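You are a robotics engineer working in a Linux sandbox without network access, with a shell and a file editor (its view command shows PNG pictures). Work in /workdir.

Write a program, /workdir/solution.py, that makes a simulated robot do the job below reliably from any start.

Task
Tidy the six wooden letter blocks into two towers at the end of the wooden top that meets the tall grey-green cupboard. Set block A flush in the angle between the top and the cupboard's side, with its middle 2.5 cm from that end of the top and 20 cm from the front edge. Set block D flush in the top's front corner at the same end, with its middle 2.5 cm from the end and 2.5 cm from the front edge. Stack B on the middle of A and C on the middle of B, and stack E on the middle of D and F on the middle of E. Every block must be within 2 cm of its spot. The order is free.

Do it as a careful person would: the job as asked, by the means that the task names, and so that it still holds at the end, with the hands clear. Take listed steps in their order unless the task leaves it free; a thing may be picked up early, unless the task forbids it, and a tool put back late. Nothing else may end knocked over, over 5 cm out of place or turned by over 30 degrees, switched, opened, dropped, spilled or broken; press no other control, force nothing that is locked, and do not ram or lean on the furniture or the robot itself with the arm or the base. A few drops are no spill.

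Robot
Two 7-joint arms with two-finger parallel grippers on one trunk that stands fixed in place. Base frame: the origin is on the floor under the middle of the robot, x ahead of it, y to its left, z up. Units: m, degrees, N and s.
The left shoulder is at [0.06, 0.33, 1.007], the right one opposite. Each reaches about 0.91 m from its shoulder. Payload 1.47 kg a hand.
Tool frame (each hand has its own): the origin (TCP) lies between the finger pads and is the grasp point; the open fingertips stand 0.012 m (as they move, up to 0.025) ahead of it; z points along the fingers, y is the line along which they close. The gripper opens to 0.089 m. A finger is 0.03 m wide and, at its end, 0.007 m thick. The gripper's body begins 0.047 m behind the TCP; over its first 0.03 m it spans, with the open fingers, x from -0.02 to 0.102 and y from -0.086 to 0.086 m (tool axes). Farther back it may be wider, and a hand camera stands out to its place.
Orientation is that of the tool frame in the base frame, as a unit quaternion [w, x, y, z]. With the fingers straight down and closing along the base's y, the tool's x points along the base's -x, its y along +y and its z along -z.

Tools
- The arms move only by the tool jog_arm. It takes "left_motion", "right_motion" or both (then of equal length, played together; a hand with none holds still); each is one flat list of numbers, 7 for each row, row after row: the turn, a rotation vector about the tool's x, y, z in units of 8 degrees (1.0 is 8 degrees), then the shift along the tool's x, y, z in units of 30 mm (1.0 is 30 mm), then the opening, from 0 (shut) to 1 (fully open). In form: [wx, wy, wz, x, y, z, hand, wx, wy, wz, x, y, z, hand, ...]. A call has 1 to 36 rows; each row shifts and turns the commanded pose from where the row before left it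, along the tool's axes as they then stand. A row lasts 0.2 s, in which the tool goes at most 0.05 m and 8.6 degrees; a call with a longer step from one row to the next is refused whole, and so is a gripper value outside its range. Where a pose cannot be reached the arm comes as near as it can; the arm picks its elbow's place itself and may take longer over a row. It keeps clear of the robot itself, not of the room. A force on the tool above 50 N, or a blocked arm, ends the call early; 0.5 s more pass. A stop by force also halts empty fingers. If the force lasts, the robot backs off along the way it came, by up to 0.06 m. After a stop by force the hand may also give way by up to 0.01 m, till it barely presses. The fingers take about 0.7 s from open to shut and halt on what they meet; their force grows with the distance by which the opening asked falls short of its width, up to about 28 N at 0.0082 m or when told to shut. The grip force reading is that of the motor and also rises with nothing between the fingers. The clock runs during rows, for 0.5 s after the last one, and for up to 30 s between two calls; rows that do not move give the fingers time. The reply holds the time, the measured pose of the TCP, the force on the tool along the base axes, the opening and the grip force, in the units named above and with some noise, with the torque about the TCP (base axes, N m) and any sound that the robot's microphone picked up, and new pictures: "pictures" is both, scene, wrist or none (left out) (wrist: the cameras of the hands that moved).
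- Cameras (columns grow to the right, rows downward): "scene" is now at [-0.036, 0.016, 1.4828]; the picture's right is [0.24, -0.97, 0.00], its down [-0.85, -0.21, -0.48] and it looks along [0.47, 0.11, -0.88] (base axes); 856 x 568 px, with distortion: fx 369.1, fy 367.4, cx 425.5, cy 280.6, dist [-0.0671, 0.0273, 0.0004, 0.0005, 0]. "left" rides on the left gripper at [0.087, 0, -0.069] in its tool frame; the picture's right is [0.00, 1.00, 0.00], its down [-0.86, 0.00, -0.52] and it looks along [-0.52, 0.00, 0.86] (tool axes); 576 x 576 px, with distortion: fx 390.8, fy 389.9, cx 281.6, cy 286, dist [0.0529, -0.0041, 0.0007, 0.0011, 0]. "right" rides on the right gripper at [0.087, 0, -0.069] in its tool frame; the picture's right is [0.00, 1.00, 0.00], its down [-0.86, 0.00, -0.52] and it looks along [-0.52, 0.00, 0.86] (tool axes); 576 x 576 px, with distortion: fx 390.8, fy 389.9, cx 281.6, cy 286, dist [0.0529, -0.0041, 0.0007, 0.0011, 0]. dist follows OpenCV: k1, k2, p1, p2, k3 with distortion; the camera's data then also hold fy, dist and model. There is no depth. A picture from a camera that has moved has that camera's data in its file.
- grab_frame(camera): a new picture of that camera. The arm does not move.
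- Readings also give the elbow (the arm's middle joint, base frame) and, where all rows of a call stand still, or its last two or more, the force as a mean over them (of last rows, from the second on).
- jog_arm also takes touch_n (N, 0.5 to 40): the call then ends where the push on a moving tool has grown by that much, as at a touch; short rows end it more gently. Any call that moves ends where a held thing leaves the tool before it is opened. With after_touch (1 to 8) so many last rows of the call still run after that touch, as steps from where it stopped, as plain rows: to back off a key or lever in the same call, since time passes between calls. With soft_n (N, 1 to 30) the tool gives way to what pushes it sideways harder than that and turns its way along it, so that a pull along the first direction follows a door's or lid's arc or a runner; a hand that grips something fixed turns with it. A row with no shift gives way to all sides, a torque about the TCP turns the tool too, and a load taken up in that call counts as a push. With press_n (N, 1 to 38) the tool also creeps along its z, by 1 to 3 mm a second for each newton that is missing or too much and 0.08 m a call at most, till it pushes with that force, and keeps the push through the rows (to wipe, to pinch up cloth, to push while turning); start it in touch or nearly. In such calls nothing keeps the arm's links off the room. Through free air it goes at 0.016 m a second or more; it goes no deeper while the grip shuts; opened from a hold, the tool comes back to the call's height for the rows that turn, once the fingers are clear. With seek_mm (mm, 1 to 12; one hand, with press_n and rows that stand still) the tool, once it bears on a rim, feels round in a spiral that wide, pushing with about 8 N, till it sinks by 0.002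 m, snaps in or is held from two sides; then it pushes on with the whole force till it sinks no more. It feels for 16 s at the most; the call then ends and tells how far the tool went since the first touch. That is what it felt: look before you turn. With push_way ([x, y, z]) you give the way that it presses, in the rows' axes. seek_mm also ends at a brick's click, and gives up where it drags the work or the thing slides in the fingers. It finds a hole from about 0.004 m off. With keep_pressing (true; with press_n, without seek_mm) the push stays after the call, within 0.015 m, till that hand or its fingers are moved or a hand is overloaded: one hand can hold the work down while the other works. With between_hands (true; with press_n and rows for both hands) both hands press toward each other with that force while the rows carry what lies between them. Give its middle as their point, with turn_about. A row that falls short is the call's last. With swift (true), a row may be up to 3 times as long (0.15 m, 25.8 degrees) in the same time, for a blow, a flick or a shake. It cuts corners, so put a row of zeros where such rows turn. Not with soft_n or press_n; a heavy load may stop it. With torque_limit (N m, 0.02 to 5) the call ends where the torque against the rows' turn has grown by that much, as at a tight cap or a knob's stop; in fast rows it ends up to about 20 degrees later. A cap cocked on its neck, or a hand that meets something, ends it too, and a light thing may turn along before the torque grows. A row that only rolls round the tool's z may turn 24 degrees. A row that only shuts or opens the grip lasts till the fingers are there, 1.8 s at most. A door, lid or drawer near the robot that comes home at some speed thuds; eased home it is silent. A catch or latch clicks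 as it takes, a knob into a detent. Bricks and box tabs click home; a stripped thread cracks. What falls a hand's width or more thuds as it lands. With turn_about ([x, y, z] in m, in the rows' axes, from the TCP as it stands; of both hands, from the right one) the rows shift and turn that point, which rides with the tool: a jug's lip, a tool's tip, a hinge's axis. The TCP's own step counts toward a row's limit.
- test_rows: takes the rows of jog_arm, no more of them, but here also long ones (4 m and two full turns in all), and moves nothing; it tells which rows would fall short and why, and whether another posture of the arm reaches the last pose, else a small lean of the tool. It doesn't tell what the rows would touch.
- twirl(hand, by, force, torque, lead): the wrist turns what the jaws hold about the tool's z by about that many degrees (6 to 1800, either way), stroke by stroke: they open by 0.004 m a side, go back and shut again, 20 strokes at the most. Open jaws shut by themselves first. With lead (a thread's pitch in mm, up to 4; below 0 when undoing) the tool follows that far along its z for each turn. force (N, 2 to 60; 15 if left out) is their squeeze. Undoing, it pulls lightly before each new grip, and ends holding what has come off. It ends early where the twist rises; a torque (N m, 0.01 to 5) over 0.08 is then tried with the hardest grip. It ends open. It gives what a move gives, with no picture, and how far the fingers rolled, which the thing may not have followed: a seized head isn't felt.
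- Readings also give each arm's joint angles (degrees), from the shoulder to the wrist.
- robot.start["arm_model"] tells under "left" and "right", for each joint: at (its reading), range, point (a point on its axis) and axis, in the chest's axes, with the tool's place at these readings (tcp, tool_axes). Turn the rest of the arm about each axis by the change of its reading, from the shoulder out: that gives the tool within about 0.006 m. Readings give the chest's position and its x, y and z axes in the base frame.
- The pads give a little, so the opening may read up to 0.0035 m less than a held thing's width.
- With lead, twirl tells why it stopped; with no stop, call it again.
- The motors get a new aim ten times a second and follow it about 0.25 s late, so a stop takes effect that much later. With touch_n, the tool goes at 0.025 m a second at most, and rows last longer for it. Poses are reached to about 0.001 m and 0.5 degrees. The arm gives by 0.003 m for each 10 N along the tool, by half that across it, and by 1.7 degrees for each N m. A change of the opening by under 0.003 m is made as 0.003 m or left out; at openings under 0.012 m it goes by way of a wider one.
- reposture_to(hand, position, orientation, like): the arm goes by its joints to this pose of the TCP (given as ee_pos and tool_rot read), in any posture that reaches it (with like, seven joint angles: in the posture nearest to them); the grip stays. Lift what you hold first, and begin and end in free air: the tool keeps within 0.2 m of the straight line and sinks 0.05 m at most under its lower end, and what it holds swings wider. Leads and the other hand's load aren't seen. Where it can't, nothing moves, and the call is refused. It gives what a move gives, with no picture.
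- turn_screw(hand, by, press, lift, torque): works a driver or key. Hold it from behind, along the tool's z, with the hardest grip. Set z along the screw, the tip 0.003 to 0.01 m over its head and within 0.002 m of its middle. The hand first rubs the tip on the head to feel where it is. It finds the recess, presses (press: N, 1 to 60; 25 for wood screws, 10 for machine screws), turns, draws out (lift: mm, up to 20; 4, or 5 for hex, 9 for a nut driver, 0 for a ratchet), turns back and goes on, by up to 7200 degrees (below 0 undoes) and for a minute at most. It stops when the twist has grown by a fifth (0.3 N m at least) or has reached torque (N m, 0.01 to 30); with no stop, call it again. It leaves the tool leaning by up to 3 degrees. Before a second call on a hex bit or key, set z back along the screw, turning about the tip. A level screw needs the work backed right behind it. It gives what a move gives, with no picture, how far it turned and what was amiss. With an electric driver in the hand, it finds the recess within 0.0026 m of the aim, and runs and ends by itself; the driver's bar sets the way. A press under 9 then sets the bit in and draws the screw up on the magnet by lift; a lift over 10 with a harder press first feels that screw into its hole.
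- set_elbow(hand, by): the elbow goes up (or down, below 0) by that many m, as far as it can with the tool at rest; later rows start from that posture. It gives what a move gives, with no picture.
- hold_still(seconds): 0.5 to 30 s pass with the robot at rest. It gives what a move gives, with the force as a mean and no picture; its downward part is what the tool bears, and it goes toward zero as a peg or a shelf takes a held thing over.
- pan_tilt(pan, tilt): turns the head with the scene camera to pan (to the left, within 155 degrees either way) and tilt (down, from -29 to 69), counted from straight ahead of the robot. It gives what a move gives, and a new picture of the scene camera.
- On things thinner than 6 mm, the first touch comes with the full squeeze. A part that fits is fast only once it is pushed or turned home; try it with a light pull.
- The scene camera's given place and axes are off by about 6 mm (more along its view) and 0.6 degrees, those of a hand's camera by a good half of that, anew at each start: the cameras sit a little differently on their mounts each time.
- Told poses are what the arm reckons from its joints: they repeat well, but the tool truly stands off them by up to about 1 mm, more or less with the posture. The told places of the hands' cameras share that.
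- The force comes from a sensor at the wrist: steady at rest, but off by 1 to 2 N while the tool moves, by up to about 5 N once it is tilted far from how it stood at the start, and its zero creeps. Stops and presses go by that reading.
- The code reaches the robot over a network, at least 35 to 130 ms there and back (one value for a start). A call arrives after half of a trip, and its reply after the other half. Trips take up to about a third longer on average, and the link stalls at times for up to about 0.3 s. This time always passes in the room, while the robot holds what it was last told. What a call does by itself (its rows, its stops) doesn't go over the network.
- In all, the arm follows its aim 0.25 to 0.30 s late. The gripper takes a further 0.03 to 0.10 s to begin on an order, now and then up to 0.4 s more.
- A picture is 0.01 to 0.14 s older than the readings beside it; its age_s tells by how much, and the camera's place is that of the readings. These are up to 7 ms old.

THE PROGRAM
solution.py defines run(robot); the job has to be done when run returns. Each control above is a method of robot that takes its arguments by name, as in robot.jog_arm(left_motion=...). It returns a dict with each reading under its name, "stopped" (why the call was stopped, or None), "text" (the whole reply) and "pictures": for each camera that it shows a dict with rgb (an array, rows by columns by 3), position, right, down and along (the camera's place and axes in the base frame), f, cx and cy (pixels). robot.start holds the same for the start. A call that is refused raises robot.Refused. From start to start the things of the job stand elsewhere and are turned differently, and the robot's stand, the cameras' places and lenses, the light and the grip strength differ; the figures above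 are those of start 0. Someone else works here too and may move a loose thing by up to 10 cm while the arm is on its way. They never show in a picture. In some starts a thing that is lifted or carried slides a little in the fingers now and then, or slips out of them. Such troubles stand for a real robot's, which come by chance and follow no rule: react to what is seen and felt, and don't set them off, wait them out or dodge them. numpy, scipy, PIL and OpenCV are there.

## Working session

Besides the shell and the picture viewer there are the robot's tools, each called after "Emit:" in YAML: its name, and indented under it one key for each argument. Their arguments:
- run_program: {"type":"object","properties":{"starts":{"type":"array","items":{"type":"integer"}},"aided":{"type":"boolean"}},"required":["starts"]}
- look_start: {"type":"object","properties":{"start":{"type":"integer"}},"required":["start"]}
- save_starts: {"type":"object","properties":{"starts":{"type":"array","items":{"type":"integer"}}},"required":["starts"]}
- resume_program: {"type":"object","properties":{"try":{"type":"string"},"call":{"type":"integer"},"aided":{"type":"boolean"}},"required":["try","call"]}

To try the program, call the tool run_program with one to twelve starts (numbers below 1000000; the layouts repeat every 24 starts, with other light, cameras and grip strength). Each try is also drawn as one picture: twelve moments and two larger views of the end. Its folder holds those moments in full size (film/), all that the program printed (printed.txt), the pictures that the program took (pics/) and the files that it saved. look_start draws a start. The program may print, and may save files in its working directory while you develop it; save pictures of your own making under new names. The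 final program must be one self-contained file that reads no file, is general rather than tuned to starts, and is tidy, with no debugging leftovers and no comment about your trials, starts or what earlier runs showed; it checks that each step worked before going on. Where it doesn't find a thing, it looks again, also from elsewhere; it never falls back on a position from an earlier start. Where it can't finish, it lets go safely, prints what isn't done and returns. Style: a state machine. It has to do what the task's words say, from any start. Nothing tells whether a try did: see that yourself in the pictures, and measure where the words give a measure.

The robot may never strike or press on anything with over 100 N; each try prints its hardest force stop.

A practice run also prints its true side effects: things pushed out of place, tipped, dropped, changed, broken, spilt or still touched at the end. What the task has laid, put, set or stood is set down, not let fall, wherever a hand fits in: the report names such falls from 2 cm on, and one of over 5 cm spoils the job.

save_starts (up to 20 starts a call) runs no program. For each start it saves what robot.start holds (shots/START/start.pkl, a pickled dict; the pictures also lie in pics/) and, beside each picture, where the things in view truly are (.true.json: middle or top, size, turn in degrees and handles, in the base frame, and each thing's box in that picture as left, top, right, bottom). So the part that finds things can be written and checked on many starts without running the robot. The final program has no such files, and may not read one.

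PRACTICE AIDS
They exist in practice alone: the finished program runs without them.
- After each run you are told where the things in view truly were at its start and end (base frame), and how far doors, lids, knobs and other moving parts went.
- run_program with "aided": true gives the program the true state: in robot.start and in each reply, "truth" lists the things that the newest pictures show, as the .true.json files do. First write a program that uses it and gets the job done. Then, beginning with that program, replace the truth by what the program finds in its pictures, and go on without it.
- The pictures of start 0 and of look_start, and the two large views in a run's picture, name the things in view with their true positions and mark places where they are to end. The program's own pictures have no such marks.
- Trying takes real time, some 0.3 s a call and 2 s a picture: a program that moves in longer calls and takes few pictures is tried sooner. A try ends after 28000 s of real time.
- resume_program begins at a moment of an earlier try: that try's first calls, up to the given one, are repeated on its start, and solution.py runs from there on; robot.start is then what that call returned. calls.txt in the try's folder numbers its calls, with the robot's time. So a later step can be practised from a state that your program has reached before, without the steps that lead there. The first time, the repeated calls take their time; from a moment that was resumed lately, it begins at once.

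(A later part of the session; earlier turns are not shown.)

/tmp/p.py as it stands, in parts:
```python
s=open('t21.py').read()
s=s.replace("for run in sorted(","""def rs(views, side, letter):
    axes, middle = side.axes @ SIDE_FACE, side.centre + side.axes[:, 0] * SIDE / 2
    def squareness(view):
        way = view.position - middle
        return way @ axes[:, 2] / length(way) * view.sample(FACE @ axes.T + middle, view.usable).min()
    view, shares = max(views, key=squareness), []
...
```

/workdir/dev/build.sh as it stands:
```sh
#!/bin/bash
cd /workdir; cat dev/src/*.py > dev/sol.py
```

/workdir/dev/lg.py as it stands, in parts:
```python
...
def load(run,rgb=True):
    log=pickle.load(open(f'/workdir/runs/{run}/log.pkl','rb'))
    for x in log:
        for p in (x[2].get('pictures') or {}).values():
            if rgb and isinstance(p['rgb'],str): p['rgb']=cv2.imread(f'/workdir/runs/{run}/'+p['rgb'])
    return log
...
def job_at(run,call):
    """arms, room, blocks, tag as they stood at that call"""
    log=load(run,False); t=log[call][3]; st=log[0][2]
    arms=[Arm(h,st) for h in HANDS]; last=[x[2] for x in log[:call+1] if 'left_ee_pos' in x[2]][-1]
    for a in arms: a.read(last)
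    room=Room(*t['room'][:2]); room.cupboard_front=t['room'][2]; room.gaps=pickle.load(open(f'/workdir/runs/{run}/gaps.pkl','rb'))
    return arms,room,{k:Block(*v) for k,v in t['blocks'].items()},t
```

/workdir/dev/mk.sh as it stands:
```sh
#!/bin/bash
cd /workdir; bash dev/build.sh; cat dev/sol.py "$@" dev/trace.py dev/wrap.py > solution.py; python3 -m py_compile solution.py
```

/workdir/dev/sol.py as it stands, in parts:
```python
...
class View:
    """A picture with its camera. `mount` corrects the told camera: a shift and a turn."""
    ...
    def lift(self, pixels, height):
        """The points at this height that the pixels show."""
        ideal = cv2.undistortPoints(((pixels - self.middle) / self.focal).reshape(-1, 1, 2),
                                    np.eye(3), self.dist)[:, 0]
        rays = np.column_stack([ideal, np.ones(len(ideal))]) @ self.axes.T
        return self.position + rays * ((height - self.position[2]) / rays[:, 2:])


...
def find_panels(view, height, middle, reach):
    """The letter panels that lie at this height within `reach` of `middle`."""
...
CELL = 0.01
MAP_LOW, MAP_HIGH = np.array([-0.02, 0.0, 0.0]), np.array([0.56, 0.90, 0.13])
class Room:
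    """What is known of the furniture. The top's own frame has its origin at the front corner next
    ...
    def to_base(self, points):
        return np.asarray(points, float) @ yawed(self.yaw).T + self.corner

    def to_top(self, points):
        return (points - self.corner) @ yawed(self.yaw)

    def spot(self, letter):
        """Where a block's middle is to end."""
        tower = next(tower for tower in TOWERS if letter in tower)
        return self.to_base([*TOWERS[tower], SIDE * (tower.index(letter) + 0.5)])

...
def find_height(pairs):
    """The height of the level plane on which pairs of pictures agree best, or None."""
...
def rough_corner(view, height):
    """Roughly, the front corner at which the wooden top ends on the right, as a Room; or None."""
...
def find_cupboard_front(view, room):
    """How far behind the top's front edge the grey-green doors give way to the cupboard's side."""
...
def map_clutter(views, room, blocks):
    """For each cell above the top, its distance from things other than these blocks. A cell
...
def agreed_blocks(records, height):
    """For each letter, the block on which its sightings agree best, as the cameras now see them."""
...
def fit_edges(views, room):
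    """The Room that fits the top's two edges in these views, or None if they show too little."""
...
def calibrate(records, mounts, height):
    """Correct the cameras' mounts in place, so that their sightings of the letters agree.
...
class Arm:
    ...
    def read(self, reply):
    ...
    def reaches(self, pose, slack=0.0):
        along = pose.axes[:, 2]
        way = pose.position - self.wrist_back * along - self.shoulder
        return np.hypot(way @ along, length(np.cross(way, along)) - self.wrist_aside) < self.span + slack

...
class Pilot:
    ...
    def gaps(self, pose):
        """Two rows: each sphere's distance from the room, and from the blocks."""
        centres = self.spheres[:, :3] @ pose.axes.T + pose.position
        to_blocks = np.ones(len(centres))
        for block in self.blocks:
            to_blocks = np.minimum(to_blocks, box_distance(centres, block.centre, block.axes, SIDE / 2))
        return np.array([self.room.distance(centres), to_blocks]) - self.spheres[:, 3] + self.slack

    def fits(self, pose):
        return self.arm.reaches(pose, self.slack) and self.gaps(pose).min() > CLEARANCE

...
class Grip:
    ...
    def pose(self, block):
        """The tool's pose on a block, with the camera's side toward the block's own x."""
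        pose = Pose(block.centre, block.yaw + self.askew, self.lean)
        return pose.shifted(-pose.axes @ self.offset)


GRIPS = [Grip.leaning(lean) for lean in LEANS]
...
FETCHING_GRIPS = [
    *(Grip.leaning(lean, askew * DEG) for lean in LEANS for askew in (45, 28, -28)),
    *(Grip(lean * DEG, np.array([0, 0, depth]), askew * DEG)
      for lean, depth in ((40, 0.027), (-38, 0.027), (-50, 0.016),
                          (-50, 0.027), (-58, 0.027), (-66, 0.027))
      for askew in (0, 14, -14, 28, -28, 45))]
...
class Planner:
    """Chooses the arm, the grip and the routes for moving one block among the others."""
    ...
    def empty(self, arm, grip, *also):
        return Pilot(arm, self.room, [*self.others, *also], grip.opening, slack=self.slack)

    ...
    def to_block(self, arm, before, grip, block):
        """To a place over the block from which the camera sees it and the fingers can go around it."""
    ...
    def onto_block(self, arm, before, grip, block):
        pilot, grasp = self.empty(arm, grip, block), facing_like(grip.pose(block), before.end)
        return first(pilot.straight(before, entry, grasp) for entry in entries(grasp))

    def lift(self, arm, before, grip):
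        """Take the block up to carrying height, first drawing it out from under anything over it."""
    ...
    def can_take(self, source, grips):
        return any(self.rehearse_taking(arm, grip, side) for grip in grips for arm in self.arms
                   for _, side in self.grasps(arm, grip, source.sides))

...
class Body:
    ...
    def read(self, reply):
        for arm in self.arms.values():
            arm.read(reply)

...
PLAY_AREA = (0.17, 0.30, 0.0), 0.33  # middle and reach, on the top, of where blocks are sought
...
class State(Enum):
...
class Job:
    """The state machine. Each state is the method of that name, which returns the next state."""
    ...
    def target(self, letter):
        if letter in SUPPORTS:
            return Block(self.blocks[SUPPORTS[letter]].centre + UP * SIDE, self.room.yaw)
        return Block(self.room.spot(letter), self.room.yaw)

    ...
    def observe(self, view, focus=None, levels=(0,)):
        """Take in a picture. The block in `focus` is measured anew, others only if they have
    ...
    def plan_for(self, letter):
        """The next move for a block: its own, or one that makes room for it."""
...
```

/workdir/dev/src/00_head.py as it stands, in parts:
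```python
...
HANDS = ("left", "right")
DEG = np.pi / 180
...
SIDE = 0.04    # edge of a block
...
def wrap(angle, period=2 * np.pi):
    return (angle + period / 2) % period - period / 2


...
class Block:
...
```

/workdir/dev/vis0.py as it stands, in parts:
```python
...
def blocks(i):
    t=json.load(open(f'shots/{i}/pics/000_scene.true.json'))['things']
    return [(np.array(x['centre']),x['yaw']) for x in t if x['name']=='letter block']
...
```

View /workdir/runs/036_start648041/film.png

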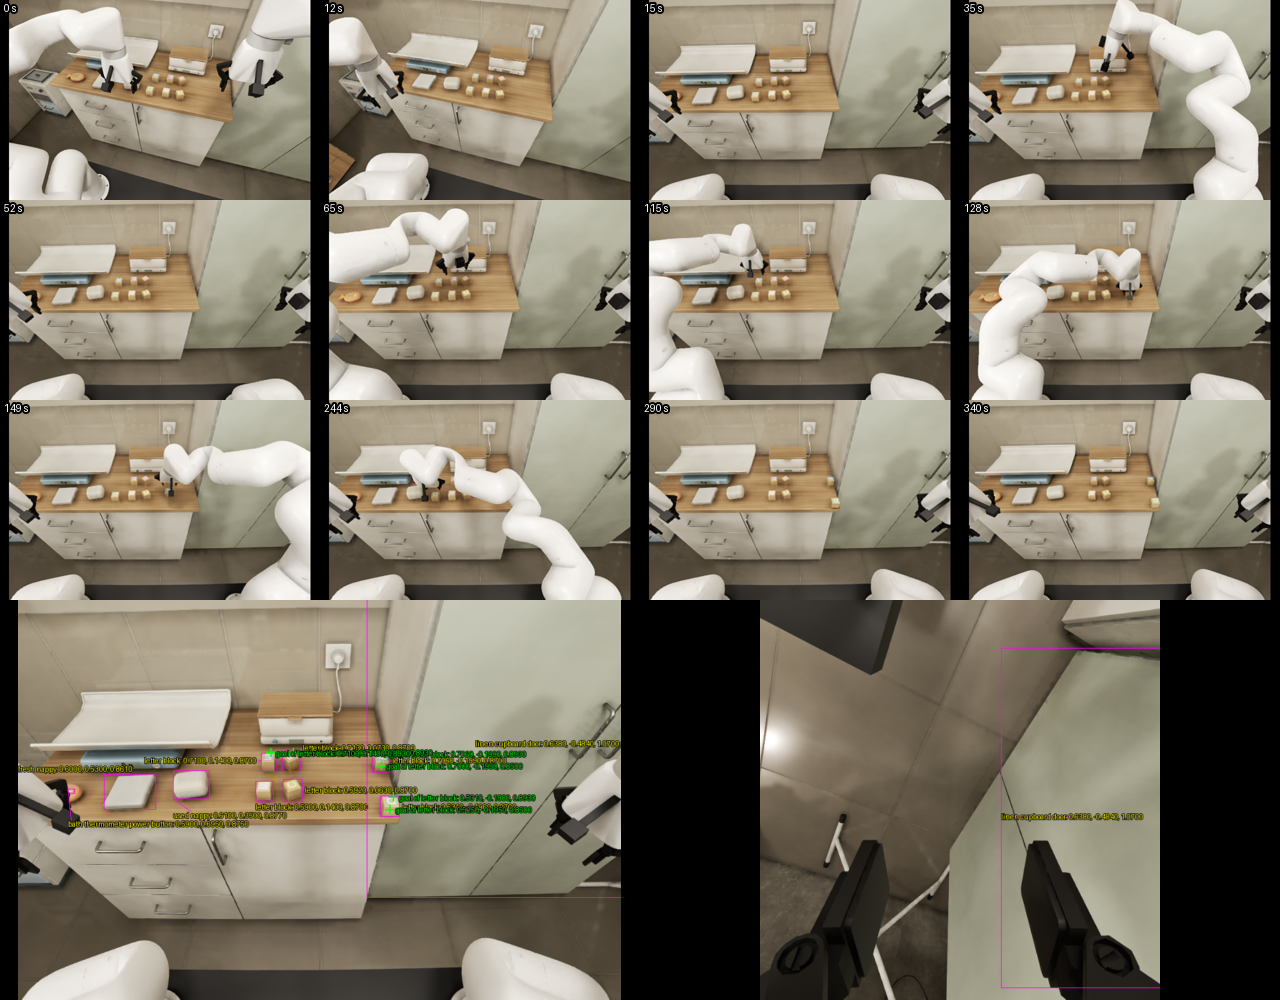

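```bash
cd /workdir && tr '\n' ';' < runs/036_start648041/calls.txt; ls runs/036_start648041/pics | tr '\n' ' '; cat > dev/x_stop.py <<'E'

_choose = Job.choose
def _c(self):
    nxt = _choose(self)
    return State.END if self.left else nxt
Job.choose = _c
E
bash dev/mk.sh dev/x_stop.py
```

```text
1 1.7 s jog_arm;2 1.8 s grab_frame;3 3.5 s jog_arm;4 3.6 s grab_frame;5 6.7 s jog_arm;6 8.3 s set_elbow;7 11.8 s jog_arm;8 13.3 s set_elbow;9 14.7 s pan_tilt;10 14.8 s grab_frame;11 20.5 s jog_arm;12 20.6 s grab_frame;13 26.0 s jog_arm;14 26.1 s grab_frame;15 29.6 s jog_arm;16 29.8 s grab_frame;17 35.1 s jog_arm;18 35.3 s grab_frame;19 40.1 s jog_arm;20 40.2 s grab_frame;21 42.7 s jog_arm;22 42.9 s grab_frame;23 52.2 s jog_arm;24 53.5 s set_elbow;25 57.8 s jog_arm;26 58.0 s grab_frame;27 61.7 s jog_arm;28 61.8 s grab_frame;29 65.3 s jog_arm;30 65.5 s grab_frame;31 69.2 s jog_arm;32 69.3 s grab_frame;33 72.9 s jog_arm;34 73.0 s grab_frame;35 75.1 s jog_arm;36 75.3 s grab_frame;37 77.4 s jog_arm;38 77.5 s grab_frame;39 114.6 s jog_arm;40 114.8 s grab_frame;41 119.8 s jog_arm;42 121.4 s jog_arm;43 125.7 s jog_arm;44 128.2 s jog_arm;45 130.3 s jog_arm;46 131.5 s jog_arm;47 133.2 s jog_arm;48 133.3 s grab_frame;49 140.6 s jog_arm;50 141.6 s set_elbow;51 149.3 s jog_arm;52 149.4 s grab_frame;53 154.7 s jog_arm;54 156.4 s jog_arm;55 160.6 s jog_arm;56 163.0 s jog_arm;57 165.2 s jog_arm;58 166.7 s jog_arm;59 168.6 s jog_arm;60 168.7 s grab_frame;61 206.1 s jog_arm;62 207.4 s set_elbow;63 243.5 s jog_arm;64 243.7 s grab_frame;65 248.8 s jog_arm;66 250.5 s jog_arm;67 255.8 s jog_arm;68 258.2 s jog_arm;69 260.5 s jog_arm;70 261.6 s jog_arm;71 263.3 s jog_arm;72 263.4 s grab_frame;73 290.5 s jog_arm;74 291.5 s set_elbow;75 326.9 s jog_arm;76 327.1 s grab_frame;77 331.4 s jog_arm;78 331.5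 s grab_frame;79 338.3 s jog_arm;80 339.5 s set_elbow;000_left.json 000_left.png 000_right.json 000_right.png 000_scene.json 000_scene.png 002_left.json 002_left.png 004_right.json 004_right.png 011_scene.json 011_scene.png 012_scene.json 012_scene.png 015_right.json 015_right.png 018_right.json 018_right.png 020_right.json 020_right.png 023_right.json 023_right.png 025_right.json 025_right.png 028_right.json 028_right.png 034_left.json 034_left.png 036_left.json 036_left.png 039_left.json 039_left.png 041_left.json 041_left.png 044_left.json 044_left.png 046_left.json 046_left.png 048_left.json 048_left.png 051_left.json 051_left.png 061_left.json 061_left.png 067_right.json 067_right.png 076_right.json 076_right.png 082_right.json 082_right.png 091_right.json 091_right.png 097_left.json 097_left.png 099_left.json 099_left.png 
```

Emit:
run_program:
  starts: [648041]
  aided: true

```text
start 648041: the program ran to its end; ended at 484 s after 142 calls; force stops 0; side effects: none; picture: runs/037_start648041/film.png
truly, at the start (base frame, m): letter block middle [0.7, 0.23, 0.87], turned 90.0 degrees; letter block middle [0.713, 0.073, 0.87], turned 40.0 degrees; letter block middle [0.592, 0.063, 0.87], turned 22.0 degrees; letter block middle [0.58, 0.23, 0.87], turned 90.0 degrees; letter block middle [0.71, 0.14, 0.87], turned 90.0 degrees; letter block middle [0.59, 0.14, 0.87], turned 90.0 degrees; used nappy middle [0.61, 0.35, 0.877]; fresh nappy middle [0.6, 0.53, 0.861]
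truly, at the end (base frame, m): letter block middle [0.706, -0.199, 0.87], turned 0.0 degrees; letter block middle [0.707, -0.199, 0.91], turned -82.0 degrees; letter block middle [0.707, -0.198, 0.95], turned -74.0 degrees; letter block middle [0.532, -0.198, 0.87], turned 90.0 degrees; letter block middle [0.534, -0.198, 0.91], turned 90.0 degrees; letter block middle [0.534, -0.198, 0.95], turned 90.0 degrees; linen cupboard door middle [0.638, -0.484, 1.07], turned to 0.0 degrees (shut 0.0, open 100.0); fresh nappy middle [0.6, 0.53, 0.861]; used nappy middle [0.61, 0.35, 0.877]; bath thermometer power button middle [0.59, 0.695, 0.875], slid to -0.0 (shut 0.0, open 0.002)
truly, parts that move: bath thermometer power button slides from 0 (shut) to 2 (open) mm: -0 at the start, -0 to -0 on the way, -0 at the end; linen cupboard door turns from 0 (shut) to 100 (open) degrees: 0 at the start, 0 to 0 on the way, 0 at the end; wipes warmer power button slides from 0 (shut) to 2 (open) mm: -0 at the start, -0 to -0 on the way, -0 at the end; wipes warmer lid turns from 0 (shut) to 105 (open) degrees: -0 at the start, -0 to -0 on the way, -0 at the end; baby scale tare button slides from 0 (shut) to 2 (open) mm: -0 at the start, -0 to -0 on the way, -0 at the end; top care drawer slides from 0 (shut) to 376 (open) mm: 0 at the start, 0 to 0 on the way, 0 at the end; cleaning cupboard door turns from 0 (shut) to 100 (open) degrees: 0 at the start, 0 to 0 on the way, 0 at the end
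8 find_top>FIND_CORNER
10 find_corner>SURVEY
room [ 0.5056 -0.2224  0.8499] -0.09 0.052 ABCDEF
38 A:l l13 h180>180 [ 0.606 -0.063  0.87 ]
43 grasp>CHOOSE
43 A:l l26 h-179>180 [ 0.606 -0.063  0.87 ]
53 A:r l26 h-180>90 
65 B:l l33 h-140>180 [ 0.696 -0.063  0.87 ]
77 B:r l33 h180>98 
91 C:r l40 h-158>106 
102 D:r l26 h178>180 
112 E:l l26 h90>90 
125 F:l l40 h90>90 
Both towers stand.
cpu 310
```

```bash
cd /workdir && cat runs/036_start648041/pics/015_right.json; echo; cat > dev/t33.py <<'E'
import sys,time,json,glob,os; sys.path.insert(0,'/workdir/dev')
from lg import *
def views_of(run):
    M={h:np.zeros(6) for h in (*HANDS,'scene')}; out=[]
    for p in sorted(glob.glob(f'/workdir/runs/{run}/pics/*.png')):
        cam=p[:-4].split('_')[-1]; j=json.load(open(p[:-4]+'.json'))
        pic={k:(np.array(v) if isinstance(v,list) else v) for k,v in j.items()}; pic['rgb']=cv2.imread(p)[...,::-1].copy()
        out.append((int(os.path.basename(p)[:3]),View(cam,pic,M[cam])))
    return out,M
if __name__=='__main__':
    V,M=views_of('036_start648041'); print([(n,v.camera) for n,v in V]); print(V[-1][1].picture.keys())
E
python3 dev/t33.py
```

```text
{"position": [0.4503, 0.1405, 1.0995], "right": [0.1077, 0.9942, -0.0003], "down": [0.6212, -0.0671, 0.7808], "along": [0.7762, -0.0842, -0.6249], "f": 390.8, "cx": 281.6, "cy": 286.0, "fy": 389.9, "dist": [0.0529, -0.0041, 0.0007, 0.0011, 0], "model": "radial", "age_s": 0.039}
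[(0, 'left'), (0, 'right'), (0, 'scene'), (2, 'left'), (4, 'right'), (11, 'scene'), (12, 'scene'), (15, 'right'), (18, 'right'), (20, 'right'), (23, 'right'), (25, 'right'), (28, 'right'), (34, 'left'), (36, 'left'), (39, 'left'), (41, 'left'), (44, 'left'), (46, 'left'), (48, 'left'), (51, 'left'), (61, 'left'), (67, 'right'), (76, 'right'), (82, 'right'), (91, 'right'), (97, 'left'), (99, 'left')]
dict_keys(['position', 'right', 'down', 'along', 'f', 'cx', 'cy', 'fy', 'dist', 'model', 'age_s', 'rgb'])
```

```bash
cd /workdir && cat > dev/t34.py <<'E'
import sys; sys.path.insert(0,'/workdir/dev')
from t33 import *
V,M=views_of('036_start648041'); D=dict((n,v) for n,v in V if n)
st={v.camera:v for n,v in V if n==0}
h=find_height([(st['left'],D[2]),(st['right'],D[4])]); over=D[12]
room=rough_corner(over,h); room.cupboard_front=find_cupboard_front(over,room)
views=[v for n,v in V if 15<=n<=48]
rec=[(v,s) for v in views for s in find_panels(v,room.height+SIDE,room.to_base(PLAY_AREA[0]),PLAY_AREA[1])]
height,mis=calibrate(rec,{k:M[k] for k in HANDS},room.height)
e=fit_edges(views,Room([*room.corner[:2],height],room.yaw)); e.cupboard_front=room.cupboard_front+e.to_top(room.corner)[0]
B=agreed_blocks(rec,height); e.gaps=map_clutter([over,*views],e,B.values())
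print(e.corner,e.yaw/DEG,e.cupboard_front,mis)
for k,b in sorted(B.items()): print(k,b.centre,round(b.yaw/DEG,1))
pickle.dump((e,B),open('/workdir/dev/st/f648041.pkl','wb'))
arms,room2,blocks2,t=job_at('037_start648041',63)
for k,b in sorted(blocks2.items()): print(' ok',k,b.centre,round(b.yaw/DEG,1))
ims=[]
for r in (e,room2):
    solid=r.gaps<0; hgt=(solid*np.arange(1,solid.shape[2]+1)).max(axis=2)
    im=cv2.applyColorMap((hgt*18).astype(np.uint8),cv2.COLORMAP_JET); im=cv2.resize(im,None,fx=8,fy=8,interpolation=cv2.INTER_NEAREST)
    for k,b in B.items():
        p=(r.to_top(b.centre)-MAP_LOW)/CELL*8+4; cv2.putText(im,k,(int(p[1])-5,int(p[0])+5),0,.6,(255,255,255),2)
    ims.append(im)
cv2.imwrite('/workdir/dev/m1.png',np.hstack(ims))
E
python3 dev/t34.py
```

```text
[ 0.5055 -0.2224  0.8498] -0.11691825773924283 0.05251469708422399 0.6093088497454995
A [0.7003 0.2294 0.8698] 89.9
B [0.7126 0.0728 0.8698] 40.1
C [0.5915 0.0633 0.8698] 21.9
D [0.5801 0.23   0.8698] 88.8
E [0.7101 0.1395 0.8698] 90.0
F [0.5901 0.1399 0.8698] 90.0
 ok A [ 0.6057 -0.0618  0.8699] 90.0
 ok B [0.7127 0.0727 0.8699] 39.9
 ok C [0.5915 0.0632 0.8699] 22.0
 ok D [0.58   0.2299 0.8699] 88.4
 ok E [0.7099 0.1395 0.8699] 90.1
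 ok F [0.5901 0.1397 0.8699] 90.1
```

View /workdir/dev/m1.png

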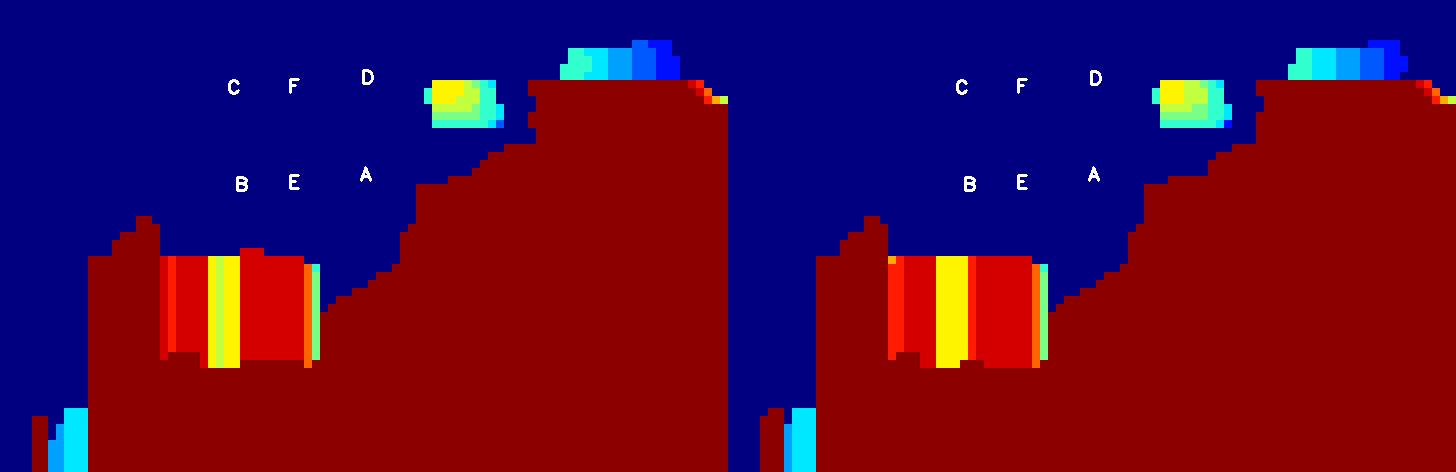

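```bash
cd /workdir && cat > dev/t35.py <<'E'
import sys,time; sys.path.insert(0,'/workdir/dev')
from lg import *
room,B=pickle.load(open('/workdir/dev/st/f648041.pkl','rb'))
log=load('037_start648041',False)
arms,room2,_,t=job_at('037_start648041',8+3) if False else job_at('037_start648041',63)
for a in arms: a.read(log[8][2])
B['A']=Block(room.spot('A'),room.yaw); B['D']=Block(room.spot('D'),room.yaw)
for name,R in (('fail',room),('ok',room2)):
  for L in 'BE':
    P=Planner(arms,None,R,B,L,[]); src=B[L]
    print(name,L,'can_take',P.can_take(src,GRIPS),P.can_take(src,FETCHING_GRIPS))
    for arm in arms:
        for g in GRIPS+FETCHING_GRIPS:
            for side in src.sides:
                pil=P.empty(arm,g); pose=g.pose(side); gp=pil.gaps(pose)
                if arm.reaches(pose) and gp.min()>-0.002:
                    fit=pil.fits(pose)
                    r=fit and P.to_block(arm,arm.here,g,side); r2=r and P.onto_block(arm,r,g,side); r3=r2 and P.lift(arm,r2,g)
                    if g in GRIPS or r3: print('   ',arm.hand,'lean',round(g.lean/DEG),'ask',round(g.askew/DEG),'head',round(wrap(side.yaw)/DEG),'room %.1f blocks %.1f'%(1000*gp[0].min(),1000*gp[1].min()),fit,bool(r),bool(r2),bool(r3))
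E
python3 dev/t35.py
```

```text
fail B can_take True True
    left lean 13 ask 0 head 130 room 9.9 blocks 4.2 True True True True
    left lean 13 ask 0 head -140 room 9.9 blocks 6.6 True True True True
    left lean 26 ask 0 head 130 room 10.2 blocks -0.5 False False False False
    left lean 26 ask 0 head -140 room 10.2 blocks 9.6 True True True True
    left lean 33 ask 0 head -140 room 10.2 blocks 10.9 True True True True
    left lean 40 ask 0 head -140 room 10.1 blocks 12.2 True True True True
    left lean -13 ask 0 head 40 room 4.8 blocks 6.6 True True True True
    left lean -13 ask 0 head -50 room 9.9 blocks 4.2 True True True True
    left lean -26 ask 0 head 40 room 10.2 blocks 9.6 True True True True
    left lean -26 ask 0 head -50 room 10.2 blocks -0.5 False False False False
    left lean -38 ask 0 head 40 room 10.1 blocks 11.8 True True True True
    left lean 13 ask -28 head 130 room 4.2 blocks 22.6 True True True True
    left lean 26 ask -28 head 130 room 11.7 blocks 16.3 True True True True
    left lean 33 ask -28 head 130 room 11.6 blocks 11.9 True True True True
    left lean 40 ask -28 head 130 room 11.4 blocks 7.7 True True True True
    left lean -13 ask -28 head -50 room 4.2 blocks 22.6 True True True True
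    left lean -26 ask -28 head -50 room 11.7 blocks 16.3 True True True True
    left lean -38 ask -28 head -50 room 11.4 blocks 8.8 True True True True
    left lean 40 ask 0 head -140 room 15.7 blocks 15.2 True True True True
    left lean 40 ask 14 head -140 room 15.8 blocks 20.8 True True True True
    left lean 40 ask -28 head 130 room 17.0 blocks 9.0 True True True True
    left lean -38 ask 0 head 40 room 16.2 blocks 14.9 True True True True
    left lean -38 ask 14 head 40 room 16.3 blocks 20.3 True True True True
    left lean -38 ask -14 head 40 room 16.3 blocks 10.2 True True True True
    left lean -38 ask -28 head 40 room 17.6 blocks 4.0 True True True True
    left lean -38 ask -28 head -50 room 17.6 blocks 9.8 True True True True
    left lean -50 ask 0 head 40 room 6.0 blocks 11.5 True True True True
    left lean -50 ask 14 head 40 room 6.0 blocks 15.9 True True True True
    left lean -50 ask -14 head 40 room 6.0 blocks 4.0 True True True True
    left lean -50 ask 0 head 40 room 13.0 blocks 16.9 True True True True
    left lean -50 ask 14 head 40 room 13.1 blocks 20.4 True True True True
    left lean -50 ask -14 head 40 room 13.1 blocks 9.0 True True True True
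    left lean -50 ask -28 head 40 room 14.1 blocks 3.7 True True True True
    left lean -50 ask -28 head -50 room 14.1 blocks 4.2 True True True True
    left lean -58 ask 0 head 40 room 11.0 blocks 10.2 True True True True
    left lean -58 ask 14 head 40 room 11.0 blocks 14.3 True True True True
    left lean -58 ask -14 head 40 room 11.0 blocks 2.7 True True True True
    right lean 26 ask 0 head -140 room 10.2 blocks 9.6 True True True True
    right lean 33 ask 0 head -140 room 10.2 blocks 10.9 True True True True
    right lean 40 ask 0 head -140 room 10.1 blocks 12.2 True True True True
    right lean -26 ask 0 head 40 room 10.2 blocks 9.6 True True True True
    right lean -38 ask 0 head 40 room 10.1 blocks 11.8 True True True True
    right lean 26 ask 45 head -140 room 9.9 blocks 32.5 True True True True
    right lean 26 ask 28 head -140 room 11.7 blocks 20.7 True True True True
    right lean 33 ask 45 head -140 room 5.4 blocks 34.2 True True True True
    right lean 33 ask 28 head -140 room 11.6 blocks 22.4 True True True True
    right lean 40 ask 28 head -140 room 11.4 blocks 24.4 True True True True
    right lean -26 ask 28 head 40 room 11.7 blocks 20.7 True True True True
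    right lean -38 ask 28 head 40 room 11.4 blocks 23.8 True True True True
    right lean 40 ask 0 head -140 room 15.7 blocks 15.2 True True True True
    right lean 40 ask 14 head -140 room 15.8 blocks 20.8 True True True True
    right lean 40 ask 28 head -140 room 16.9 blocks 29.1 True True True True
    right lean -38 ask 0 head 40 room 16.2 blocks 14.9 True True True True
    right lean -38 ask 14 head 40 room 16.3 blocks 20.3 True True True True
    right lean -38 ask -14 head 40 room 16.3 blocks 10.2 True True True True
    right lean -38 ask 28 head 40 room 16.8 blocks 28.6 True True True True
    right lean -38 ask -28 head 40 room 17.6 blocks 4.0 True True True True
    right lean -50 ask 0 head 40 room 6.0 blocks 11.5 True True True True
    right lean -50 ask 14 head 40 room 6.0 blocks 15.9 True True True True
    right lean -50 ask -14 head 40 room 6.0 blocks 4.0 True True True True
    right lean -50 ask 28 head 40 room 7.0 blocks 23.0 True True True True
    right lean -50 ask 0 head 40 room 13.0 blocks 16.9 True True True True
    right lean -50 ask 14 head 40 room 13.1 blocks 20.4 True True True True
    right lean -50 ask -14 head 40 room 13.1 blocks 9.0 True True True True
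    right lean -50 ask -28 head 40 room 14.1 blocks 3.7 True True True True
    right lean -58 ask 0 head 40 room 11.0 blocks 10.2 True True True True
    right lean -58 ask 14 head 40 room 11.0 blocks 14.3 True True True True
    right lean -58 ask -14 head 40 room 11.0 blocks 2.7 True True True True
fail E can_take True True
    left lean 0 ask 0 head 90 room 9.2 blocks 35.0 True True True True
    left lean 0 ask 0 head -90 room 9.2 blocks 35.0 True True True True
    left lean 13 ask 0 head 90 room 9.9 blocks 34.6 True True True True
    left lean 13 ask 0 head -90 room 9.9 blocks 29.5 True False False False
    left lean 26 ask 0 head 90 room 6.5 blocks 35.6 True True True True
    left lean 33 ask 0 head 90 room 6.8 blocks 36.6 True False False False
    left lean 40 ask 0 head 90 room 2.8 blocks 38.0 True False False False
    left lean -13 ask 0 head 90 room 9.9 blocks 30.8 True False False False
    left lean -13 ask 0 head -90 room 9.9 blocks 34.6 True True True True
    left lean -26 ask 0 head -90 room 10.2 blocks 35.6 True True True True
    left lean -38 ask 0 head -90 room 9.3 blocks 37.6 True True True True
    left lean -38 ask 0 head 0 room 10.1 blocks -1.1 False False False False
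    left lean 0 ask 45 head 90 room 11.7 blocks 12.2 True True True True
    left lean 0 ask 45 head 180 room 11.7 blocks 7.6 True True True True
    left lean 0 ask 45 head 0 room 11.7 blocks 7.6 True True True True
    left lean 0 ask 28 head 90 room 10.9 blocks 24.3 True True True True
    left lean 0 ask 28 head -90 room 10.9 blocks 24.3 True True True True
    left lean 0 ask -28 head 90 room 10.2 blocks 19.5 True True True True
    left lean 0 ask -28 head -90 room 10.2 blocks 19.5 True True True True
    left lean 13 ask 45 head 90 room 12.3 blocks 13.6 True True True True
    left lean 13 ask 45 head 180 room 12.3 blocks 2.6 True True True True
    left lean 13 ask 28 head 90 room 11.5 blocks 24.5 True True True True
    left lean 13 ask -28 head 180 room 11.5 blocks 3.8 True True True True
    left lean 13 ask -28 head -90 room 11.5 blocks 14.6 True True True True
    left lean 26 ask 45 head 90 room 12.5 blocks 15.6 True True True True
    left lean 26 ask 28 head 90 room 11.7 blocks 26.3 True True True True
    left lean 26 ask -28 head 180 room 11.7 blocks 5.5 True True True True
    left lean 26 ask -28 head -90 room 11.7 blocks 8.7 True True True True
    left lean 33 ask 45 head 90 room 12.3 blocks 17.3 True True True True
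    left lean 33 ask 28 head 90 room 11.6 blocks 27.9 True True True True
    left lean 33 ask -28 head 180 room 11.6 blocks 7.0 True True True True
    left lean 33 ask -28 head -90 room 11.6 blocks 5.1 True True True True
    left lean 40 ask 45 head 90 room 12.0 blocks 19.4 True True True True
    left lean 40 ask 28 head 90 room 11.4 blocks 29.9 True True True True
    left lean 40 ask -28 head 180 room 11.4 blocks 8.9 True True True True
    left lean -13 ask 45 head -90 room 6.1 blocks 13.6 True True True True
    left lean -13 ask 45 head 0 room 12.3 blocks 2.6 True True True True
    left lean -13 ask 28 head -90 room 11.5 blocks 24.5 True True True True
    left lean -13 ask -28 head 90 room 11.5 blocks 14.6 True True True True
    left lean -26 ask 45 head -90 room 12.5 blocks 15.6 True True True True
    left lean -26 ask 28 head -90 room 11.7 blocks 26.3 True True True True
    left lean -26 ask -28 head 90 room 11.7 blocks 8.7 True True True True
    left lean -26 ask -28 head 0 room 11.7 blocks 5.5 True True True True
    left lean -38 ask 45 head -90 room 12.1 blocks 18.8 True True True True
    left lean -38 ask 28 head -90 room 11.4 blocks 29.3 True True True True
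    left lean -38 ask -28 head 0 room 11.4 blocks 8.4 True True True True
    left lean 40 ask 14 head 90 room 9.0 blocks 40.2 True True True True
    left lean 40 ask 28 head 90 room 17.0 blocks 32.4 True True True True
    left lean 40 ask -28 head 180 room 17.0 blocks 13.3 True True True True
    left lean 40 ask 45 head 90 room 17.6 blocks 24.1 True True True True
    left lean -38 ask 0 head -90 room 11.1 blocks 41.2 True True True True
    left lean -38 ask 14 head -90 room 14.6 blocks 40.5 True True True True
    left lean -38 ask -14 head -90 room 7.9 blocks 34.2 True True True True
    left lean -38 ask -14 head 0 room 16.3 blocks 6.1 True True True True
    left lean -38 ask 28 head -90 room 17.6 blocks 33.9 True True True True
    left lean -38 ask -28 head 0 room 17.6 blocks 12.8 True True True True
    left lean -38 ask 45 head -90 room 18.2 blocks 23.5 True True True True
    left lean -50 ask 28 head -90 room 7.0 blocks 20.6 True True True True
    left lean -50 ask -28 head 0 room 7.0 blocks 8.2 True True True True
    left lean -50 ask 45 head -90 room 7.6 blocks 18.2 True True True True
    left lean -50 ask 0 head 0 room 13.0 blocks 2.9 True True True True
    left lean -50 ask -14 head 0 room 13.1 blocks 3.7 True True True True
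    left lean -50 ask 28 head -90 room 14.1 blocks 25.1 True True True True
    left lean -50 ask -28 head 0 room 14.1 blocks 16.0 True True True True
    left lean -50 ask 45 head -90 room 14.6 blocks 20.0 True True True True
    left lean -58 ask -28 head 0 room 11.8 blocks 8.7 True True True True
    left lean -58 ask 45 head -90 room 12.3 blocks 13.0 True True True True
    right lean -38 ask 0 head 0 room 10.1 blocks -1.1 False False False False
    right lean 26 ask -28 head -90 room 11.7 blocks 8.7 True True True True
    right lean 33 ask -28 head -90 room 11.6 blocks 5.1 True True True True
    right lean -26 ask -28 head 90 room 11.7 blocks 8.7 True True True True
    right lean 40 ask -14 head -90 room 15.8 blocks 8.8 True True True True
    right lean -38 ask -14 head 90 room 16.3 blocks 10.4 True True True True
    right lean -38 ask -14 head 0 room 16.3 blocks 6.1 True True True True
    right lean -50 ask 0 head 90 room 2.4 blocks 6.8 True True True True
    right lean -50 ask 0 head 0 room 13.0 blocks 2.9 True True True True
    right lean -50 ask -14 head 0 room 13.1 blocks 3.7 True True True True
ok B can_take True True
    left lean 13 ask 0 head 130 room 9.9 blocks 4.2 True True True True
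    left lean 13 ask 0 head -140 room 9.9 blocks 6.6 True True True True
    left lean 26 ask 0 head 130 room 10.2 blocks -0.5 False False False False
    left lean 26 ask 0 head -140 room 10.2 blocks 9.6 True True True True
    left lean 33 ask 0 head -140 room 10.2 blocks 10.9 True True True True
    left lean 40 ask 0 head -140 room 10.0 blocks 12.2 True True True True
    left lean -13 ask 0 head 40 room 9.7 blocks 6.6 True True True True
    left lean -13 ask 0 head -50 room 9.9 blocks 4.2 True True True True
    left lean -26 ask 0 head 40 room 10.2 blocks 9.6 True True True True
    left lean -26 ask 0 head -50 room 10.2 blocks -0.5 False False False False
    left lean -38 ask 0 head 40 room 10.1 blocks 11.8 True True True True
    left lean 13 ask 45 head 40 room 4.8 blocks 25.6 True True True True
    left lean 13 ask -28 head 130 room 11.5 blocks 22.6 True True True True
    left lean 26 ask 45 head 40 room 3.2 blocks 18.6 True True True True
    left lean 26 ask -28 head 130 room 11.7 blocks 16.3 True True True True
    left lean 33 ask 45 head 40 room 2.3 blocks 13.9 True True True True
    left lean 33 ask -28 head 130 room 11.6 blocks 11.9 True True True True
    left lean 40 ask -28 head 130 room 11.3 blocks 7.7 True True True True
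    left lean -13 ask 45 head -140 room 4.8 blocks 25.6 True True True True
    left lean -13 ask -28 head -50 room 11.5 blocks 22.6 True True True True
    left lean -26 ask 45 head -140 room 3.2 blocks 18.6 True True True True
    left lean -26 ask -28 head -50 room 11.7 blocks 16.3 True True True True
    left lean -38 ask -28 head -50 room 11.4 blocks 8.8 True True True True
    left lean 40 ask 0 head -140 room 15.7 blocks 15.2 True True True True
    left lean 40 ask 14 head -140 room 15.7 blocks 20.8 True True True True
    left lean 40 ask -28 head 130 room 17.0 blocks 9.0 True True True True
    left lean -38 ask 0 head 40 room 16.2 blocks 14.9 True True True True
    left lean -38 ask 14 head 40 room 16.3 blocks 20.3 True True True True
    left lean -38 ask -14 head 40 room 16.3 blocks 10.2 True True True True
    left lean -38 ask -28 head 40 room 17.5 blocks 4.0 True True True True
    left lean -38 ask -28 head -50 room 17.5 blocks 9.8 True True True True
    left lean -50 ask 0 head 40 room 5.9 blocks 11.5 True True True True
    left lean -50 ask 14 head 40 room 6.0 blocks 15.9 True True True True
    left lean -50 ask -14 head 40 room 6.0 blocks 4.0 True True True True
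    left lean -50 ask 0 head 40 room 13.0 blocks 16.9 True True True True
    left lean -50 ask 14 head 40 room 13.0 blocks 20.4 True True True True
    left lean -50 ask -14 head 40 room 13.0 blocks 9.0 True True True True
    left lean -50 ask -28 head 40 room 14.1 blocks 3.7 True True True True
    left lean -50 ask -28 head -50 room 14.1 blocks 4.2 True True True True
    left lean -58 ask 0 head 40 room 10.9 blocks 10.2 True True True True
    left lean -58 ask 14 head 40 room 11.0 blocks 14.3 True True True True
    left lean -58 ask -14 head 40 room 11.0 blocks 2.7 True True True True
    right lean 26 ask 0 head -140 room 10.2 blocks 9.6 True True True True
    right lean 33 ask 0 head -140 room 10.2 blocks 10.9 True True True True
    right lean 40 ask 0 head -140 room 10.0 blocks 12.2 True True True True
    right lean -26 ask 0 head 40 room 10.2 blocks 9.6 True True True True
    right lean -38 ask 0 head 40 room 10.1 blocks 11.8 True True True True
    right lean 26 ask 45 head -140 room 9.9 blocks 32.5 True True True True
    right lean 26 ask 28 head -140 room 11.7 blocks 20.7 True True True True
    right lean 33 ask 45 head -140 room 5.4 blocks 34.2 True True True True
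    right lean 33 ask 28 head -140 room 11.6 blocks 22.4 True True True True
    right lean 40 ask 28 head -140 room 11.3 blocks 24.4 True True True True
    right lean -26 ask 28 head 40 room 11.7 blocks 20.7 True True True True
    right lean -38 ask 28 head 40 room 11.4 blocks 23.8 True True True True
    right lean 40 ask 0 head -140 room 15.7 blocks 15.2 True True True True
    right lean 40 ask 14 head -140 room 15.7 blocks 20.8 True True True True
    right lean 40 ask 28 head -140 room 16.9 blocks 29.1 True True True True
    right lean -38 ask 0 head 40 room 16.2 blocks 14.9 True True True True
    right lean -38 ask 14 head 40 room 16.3 blocks 20.3 True True True True
    right lean -38 ask -14 head 40 room 16.3 blocks 10.2 True True True True
    right lean -38 ask 28 head 40 room 16.8 blocks 28.6 True True True True
    right lean -38 ask -28 head 40 room 17.5 blocks 4.0 True True True True
    right lean -50 ask 0 head 40 room 5.9 blocks 11.5 True True True True
    right lean -50 ask 14 head 40 room 6.0 blocks 15.9 True True True True
    right lean -50 ask -14 head 40 room 6.0 blocks 4.0 True True True True
    right lean -50 ask 28 head 40 room 7.0 blocks 23.0 True True True True
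    right lean -50 ask 0 head 40 room 13.0 blocks 16.9 True True True True
    right lean -50 ask 14 head 40 room 13.0 blocks 20.4 True True True True
    right lean -50 ask -14 head 40 room 13.0 blocks 9.0 True True True True
    right lean -50 ask -28 head 40 room 14.1 blocks 3.7 True True True True
    right lean -58 ask 0 head 40 room 10.9 blocks 10.2 True True True True
    right lean -58 ask 14 head 40 room 11.0 blocks 14.3 True True True True
    right lean -58 ask -14 head 40 room 11.0 blocks 2.7 True True True True
ok E can_take True True
    left lean 0 ask 0 head 90 room 9.1 blocks 35.0 True True True True
    left lean 0 ask 0 head -90 room 9.1 blocks 35.0 True True True True
    left lean 13 ask 0 head 90 room 9.9 blocks 34.6 True True True True
    left lean 13 ask 0 head -90 room 9.9 blocks 29.5 True False False False
    left lean 26 ask 0 head 90 room 6.5 blocks 35.6 True True True True
    left lean 33 ask 0 head 90 room 6.7 blocks 36.6 True False False False
    left lean 40 ask 0 head 90 room 2.8 blocks 38.0 True False False False
    left lean -13 ask 0 head 90 room 9.9 blocks 30.8 True False False False
    left lean -13 ask 0 head -90 room 9.9 blocks 34.6 True True True True
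    left lean -26 ask 0 head -90 room 10.2 blocks 35.6 True True True True
    left lean -38 ask 0 head -90 room 9.3 blocks 37.6 True True True True
    left lean -38 ask 0 head 0 room 10.1 blocks -1.1 False False False False
    left lean 0 ask 45 head 90 room 11.7 blocks 12.2 True True True True
    left lean 0 ask 45 head 180 room 11.7 blocks 7.6 True True True True
    left lean 0 ask 45 head 0 room 11.7 blocks 7.6 True True True True
    left lean 0 ask 28 head 90 room 10.8 blocks 24.3 True True True True
    left lean 0 ask 28 head -90 room 10.8 blocks 24.3 True True True True
    left lean 0 ask -28 head 90 room 10.8 blocks 19.5 True True True True
    left lean 0 ask -28 head -90 room 10.8 blocks 19.5 True True True True
    left lean 13 ask 45 head 90 room 12.3 blocks 13.6 True True True True
    left lean 13 ask 45 head 180 room 12.3 blocks 2.6 True True True True
    left lean 13 ask 28 head 90 room 11.5 blocks 24.5 True True True True
    left lean 13 ask -28 head 180 room 11.5 blocks 3.8 True True True True
    left lean 13 ask -28 head -90 room 11.5 blocks 14.6 True True True True
    left lean 26 ask 45 head 90 room 12.4 blocks 15.6 True True True True
    left lean 26 ask 28 head 90 room 11.7 blocks 26.3 True True True True
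    left lean 26 ask -28 head 180 room 11.7 blocks 5.5 True True True True
    left lean 26 ask -28 head -90 room 11.7 blocks 8.7 True True True True
    left lean 33 ask 45 head 90 room 12.3 blocks 17.3 True True True True
    left lean 33 ask 28 head 90 room 11.6 blocks 27.9 True True True True
    left lean 33 ask -28 head 180 room 11.6 blocks 7.0 True True True True
    left lean 33 ask -28 head -90 room 11.6 blocks 5.1 True True True True
    left lean 40 ask 45 head 90 room 12.0 blocks 19.4 True True True True
    left lean 40 ask 28 head 90 room 11.3 blocks 29.9 True True True True
    left lean 40 ask -28 head 180 room 11.3 blocks 8.9 True True True True
    left lean -13 ask 45 head -90 room 12.3 blocks 13.6 True True True True
    left lean -13 ask 45 head 0 room 12.3 blocks 2.6 True True True True
    left lean -13 ask 28 head -90 room 11.5 blocks 24.5 True True True True
    left lean -13 ask -28 head 90 room 11.5 blocks 14.6 True True True True
    left lean -13 ask -28 head 0 room 5.2 blocks 3.8 True True True True
    left lean -26 ask 45 head -90 room 12.4 blocks 15.6 True True True True
    left lean -26 ask 28 head -90 room 11.7 blocks 26.3 True True True True
    left lean -26 ask -28 head 90 room 11.7 blocks 8.7 True True True True
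    left lean -26 ask -28 head 0 room 11.7 blocks 5.5 True True True True
    left lean -38 ask 45 head -90 room 12.1 blocks 18.8 True True True True
    left lean -38 ask 28 head -90 room 11.4 blocks 29.3 True True True True
    left lean -38 ask -28 head 0 room 11.4 blocks 8.4 True True True True
    left lean 40 ask 14 head 90 room 8.9 blocks 40.2 True True True True
    left lean 40 ask 28 head 90 room 17.0 blocks 32.4 True True True True
    left lean 40 ask -28 head 180 room 17.0 blocks 13.3 True True True True
    left lean 40 ask 45 head 90 room 17.6 blocks 24.1 True True True True
    left lean -38 ask 0 head -90 room 11.1 blocks 41.2 True True True True
    left lean -38 ask 14 head -90 room 14.5 blocks 40.5 True True True True
    left lean -38 ask -14 head -90 room 7.8 blocks 34.2 True True True True
    left lean -38 ask -14 head 0 room 16.3 blocks 6.1 True True True True
    left lean -38 ask 28 head -90 room 17.5 blocks 33.9 True True True True
    left lean -38 ask -28 head 0 room 17.5 blocks 12.8 True True True True
    left lean -38 ask 45 head -90 room 18.2 blocks 23.5 True True True True
    left lean -50 ask 28 head -90 room 7.0 blocks 20.6 True True True True
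    left lean -50 ask -28 head 0 room 7.0 blocks 8.2 True True True True
    left lean -50 ask 45 head -90 room 7.5 blocks 18.2 True True True True
    left lean -50 ask 0 head 0 room 13.0 blocks 2.9 True True True True
    left lean -50 ask -14 head 0 room 13.0 blocks 3.7 True True True True
    left lean -50 ask 28 head -90 room 14.1 blocks 25.1 True True True True
    left lean -50 ask -28 head 0 room 14.1 blocks 16.0 True True True True
    left lean -50 ask 45 head -90 room 14.6 blocks 20.0 True True True True
    left lean -58 ask -28 head 0 room 11.8 blocks 8.7 True True True True
    left lean -58 ask 45 head -90 room 12.2 blocks 13.0 True True True True
    right lean -38 ask 0 head 0 room 10.1 blocks -1.1 False False False False
    right lean 26 ask -28 head -90 room 11.7 blocks 8.7 True True True True
    right lean 33 ask -28 head -90 room 11.6 blocks 5.1 True True True True
    right lean -26 ask -28 head 90 room 11.7 blocks 8.7 True True True True
    right lean 40 ask -14 head -90 room 15.7 blocks 8.8 True True True True
    right lean -38 ask -14 head 90 room 16.3 blocks 10.4 True True True True
    right lean -38 ask -14 head 0 room 16.3 blocks 6.1 True True True True
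    right lean -50 ask 0 head 90 room 2.4 blocks 6.8 True True True True
    right lean -50 ask 0 head 0 room 13.0 blocks 2.9 True True True True
    right lean -50 ask -14 head 0 room 13.0 blocks 3.7 True True True True
```

```bash
cd /workdir && cat > dev/t36.py <<'E'
import sys,time; sys.path.insert(0,'/workdir/dev')
from t33 import *
src=open('/workdir/dev/t34.py').read().split("print(e.corner")[0]; exec(src)
log=load('037_start648041',False)
st0=log[0][2]
class R: start=st0; Refused=RuntimeError
job=Job(R); job.room=e; job.blocks=dict(B)
for a in job.arms: a.read(log[8][2])
def show(tag): print(tag,' '.join('%s(%.3f %.3f %.3f %d)'%(k,*b.centre,round(b.yaw/DEG)) for k,b in sorted(job.blocks.items())))
show('survey')
print(job.observe(D[51],focus='A')); show(51)
job.blocks['A']=Block(e.to_base([.10,.16,.02]),0); print(job.observe(D[61],focus='A')); show(61)
print(job.observe(D[67],focus='A')); show(67)
job.blocks['A']=job.target('A'); job.settled.add('A'); print(job.observe(D[76],focus='A')); show(76)
t0=time.time(); m=job.plan_for('B'); print('B',m and (m.letter,m.arm.hand,m.grip.lean/DEG,m.target),time.time()-t0)
print(job.observe(D[82],focus='D')); show(82)
job.blocks['D']=job.target('D'); job.settled.add('D'); print(job.observe(D[91],focus='D')); show(91)
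t0=time.time(); m=job.plan_for('E'); print('E',m and (m.letter,m.arm.hand,m.grip.lean/DEG,m.target),time.time()-t0)
pickle.dump((e,job.blocks),open('/workdir/dev/st/f648041b.pkl','wb'))
E
python3 dev/t36.py
```

```text
survey A(0.700 0.229 0.870 90) B(0.713 0.073 0.870 40) C(0.591 0.063 0.870 22) D(0.580 0.230 0.870 89) E(0.710 0.139 0.870 90) F(0.590 0.140 0.870 90)
({'A'}, set())
51 A(0.700 0.229 0.870 90) B(0.713 0.073 0.870 40) C(0.591 0.063 0.870 22) D(0.580 0.230 0.870 89) E(0.710 0.139 0.870 90) F(0.590 0.140 0.870 90)
({'A', 'B', 'E'}, {'E'})
61 A(0.607 -0.063 0.870 90) B(0.713 0.073 0.870 40) C(0.591 0.063 0.870 22) D(0.580 0.230 0.870 89) E(0.712 0.071 0.870 39) F(0.590 0.140 0.870 90)
({'A'}, set())
67 A(0.608 -0.062 0.870 89) B(0.713 0.073 0.870 40) C(0.591 0.063 0.870 22) D(0.580 0.230 0.870 89) E(0.712 0.071 0.870 39) F(0.590 0.140 0.870 90)
({'A'}, set())
76 A(0.706 -0.198 0.870 0) B(0.713 0.073 0.870 40) C(0.591 0.063 0.870 22) D(0.580 0.230 0.870 89) E(0.712 0.071 0.870 39) F(0.590 0.140 0.870 90)
B None 82.60466170310974
({'D'}, set())
82 A(0.706 -0.198 0.870 0) B(0.713 0.073 0.870 40) C(0.591 0.063 0.870 22) D(0.579 0.230 0.870 90) E(0.712 0.071 0.870 39) F(0.590 0.140 0.870 90)
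({'A', 'D'}, set())
91 A(0.706 -0.198 0.870 0) B(0.713 0.073 0.870 40) C(0.591 0.063 0.870 22) D(0.531 -0.198 0.870 90) E(0.712 0.071 0.870 39) F(0.590 0.140 0.870 90)
E None 18.825170278549194
```

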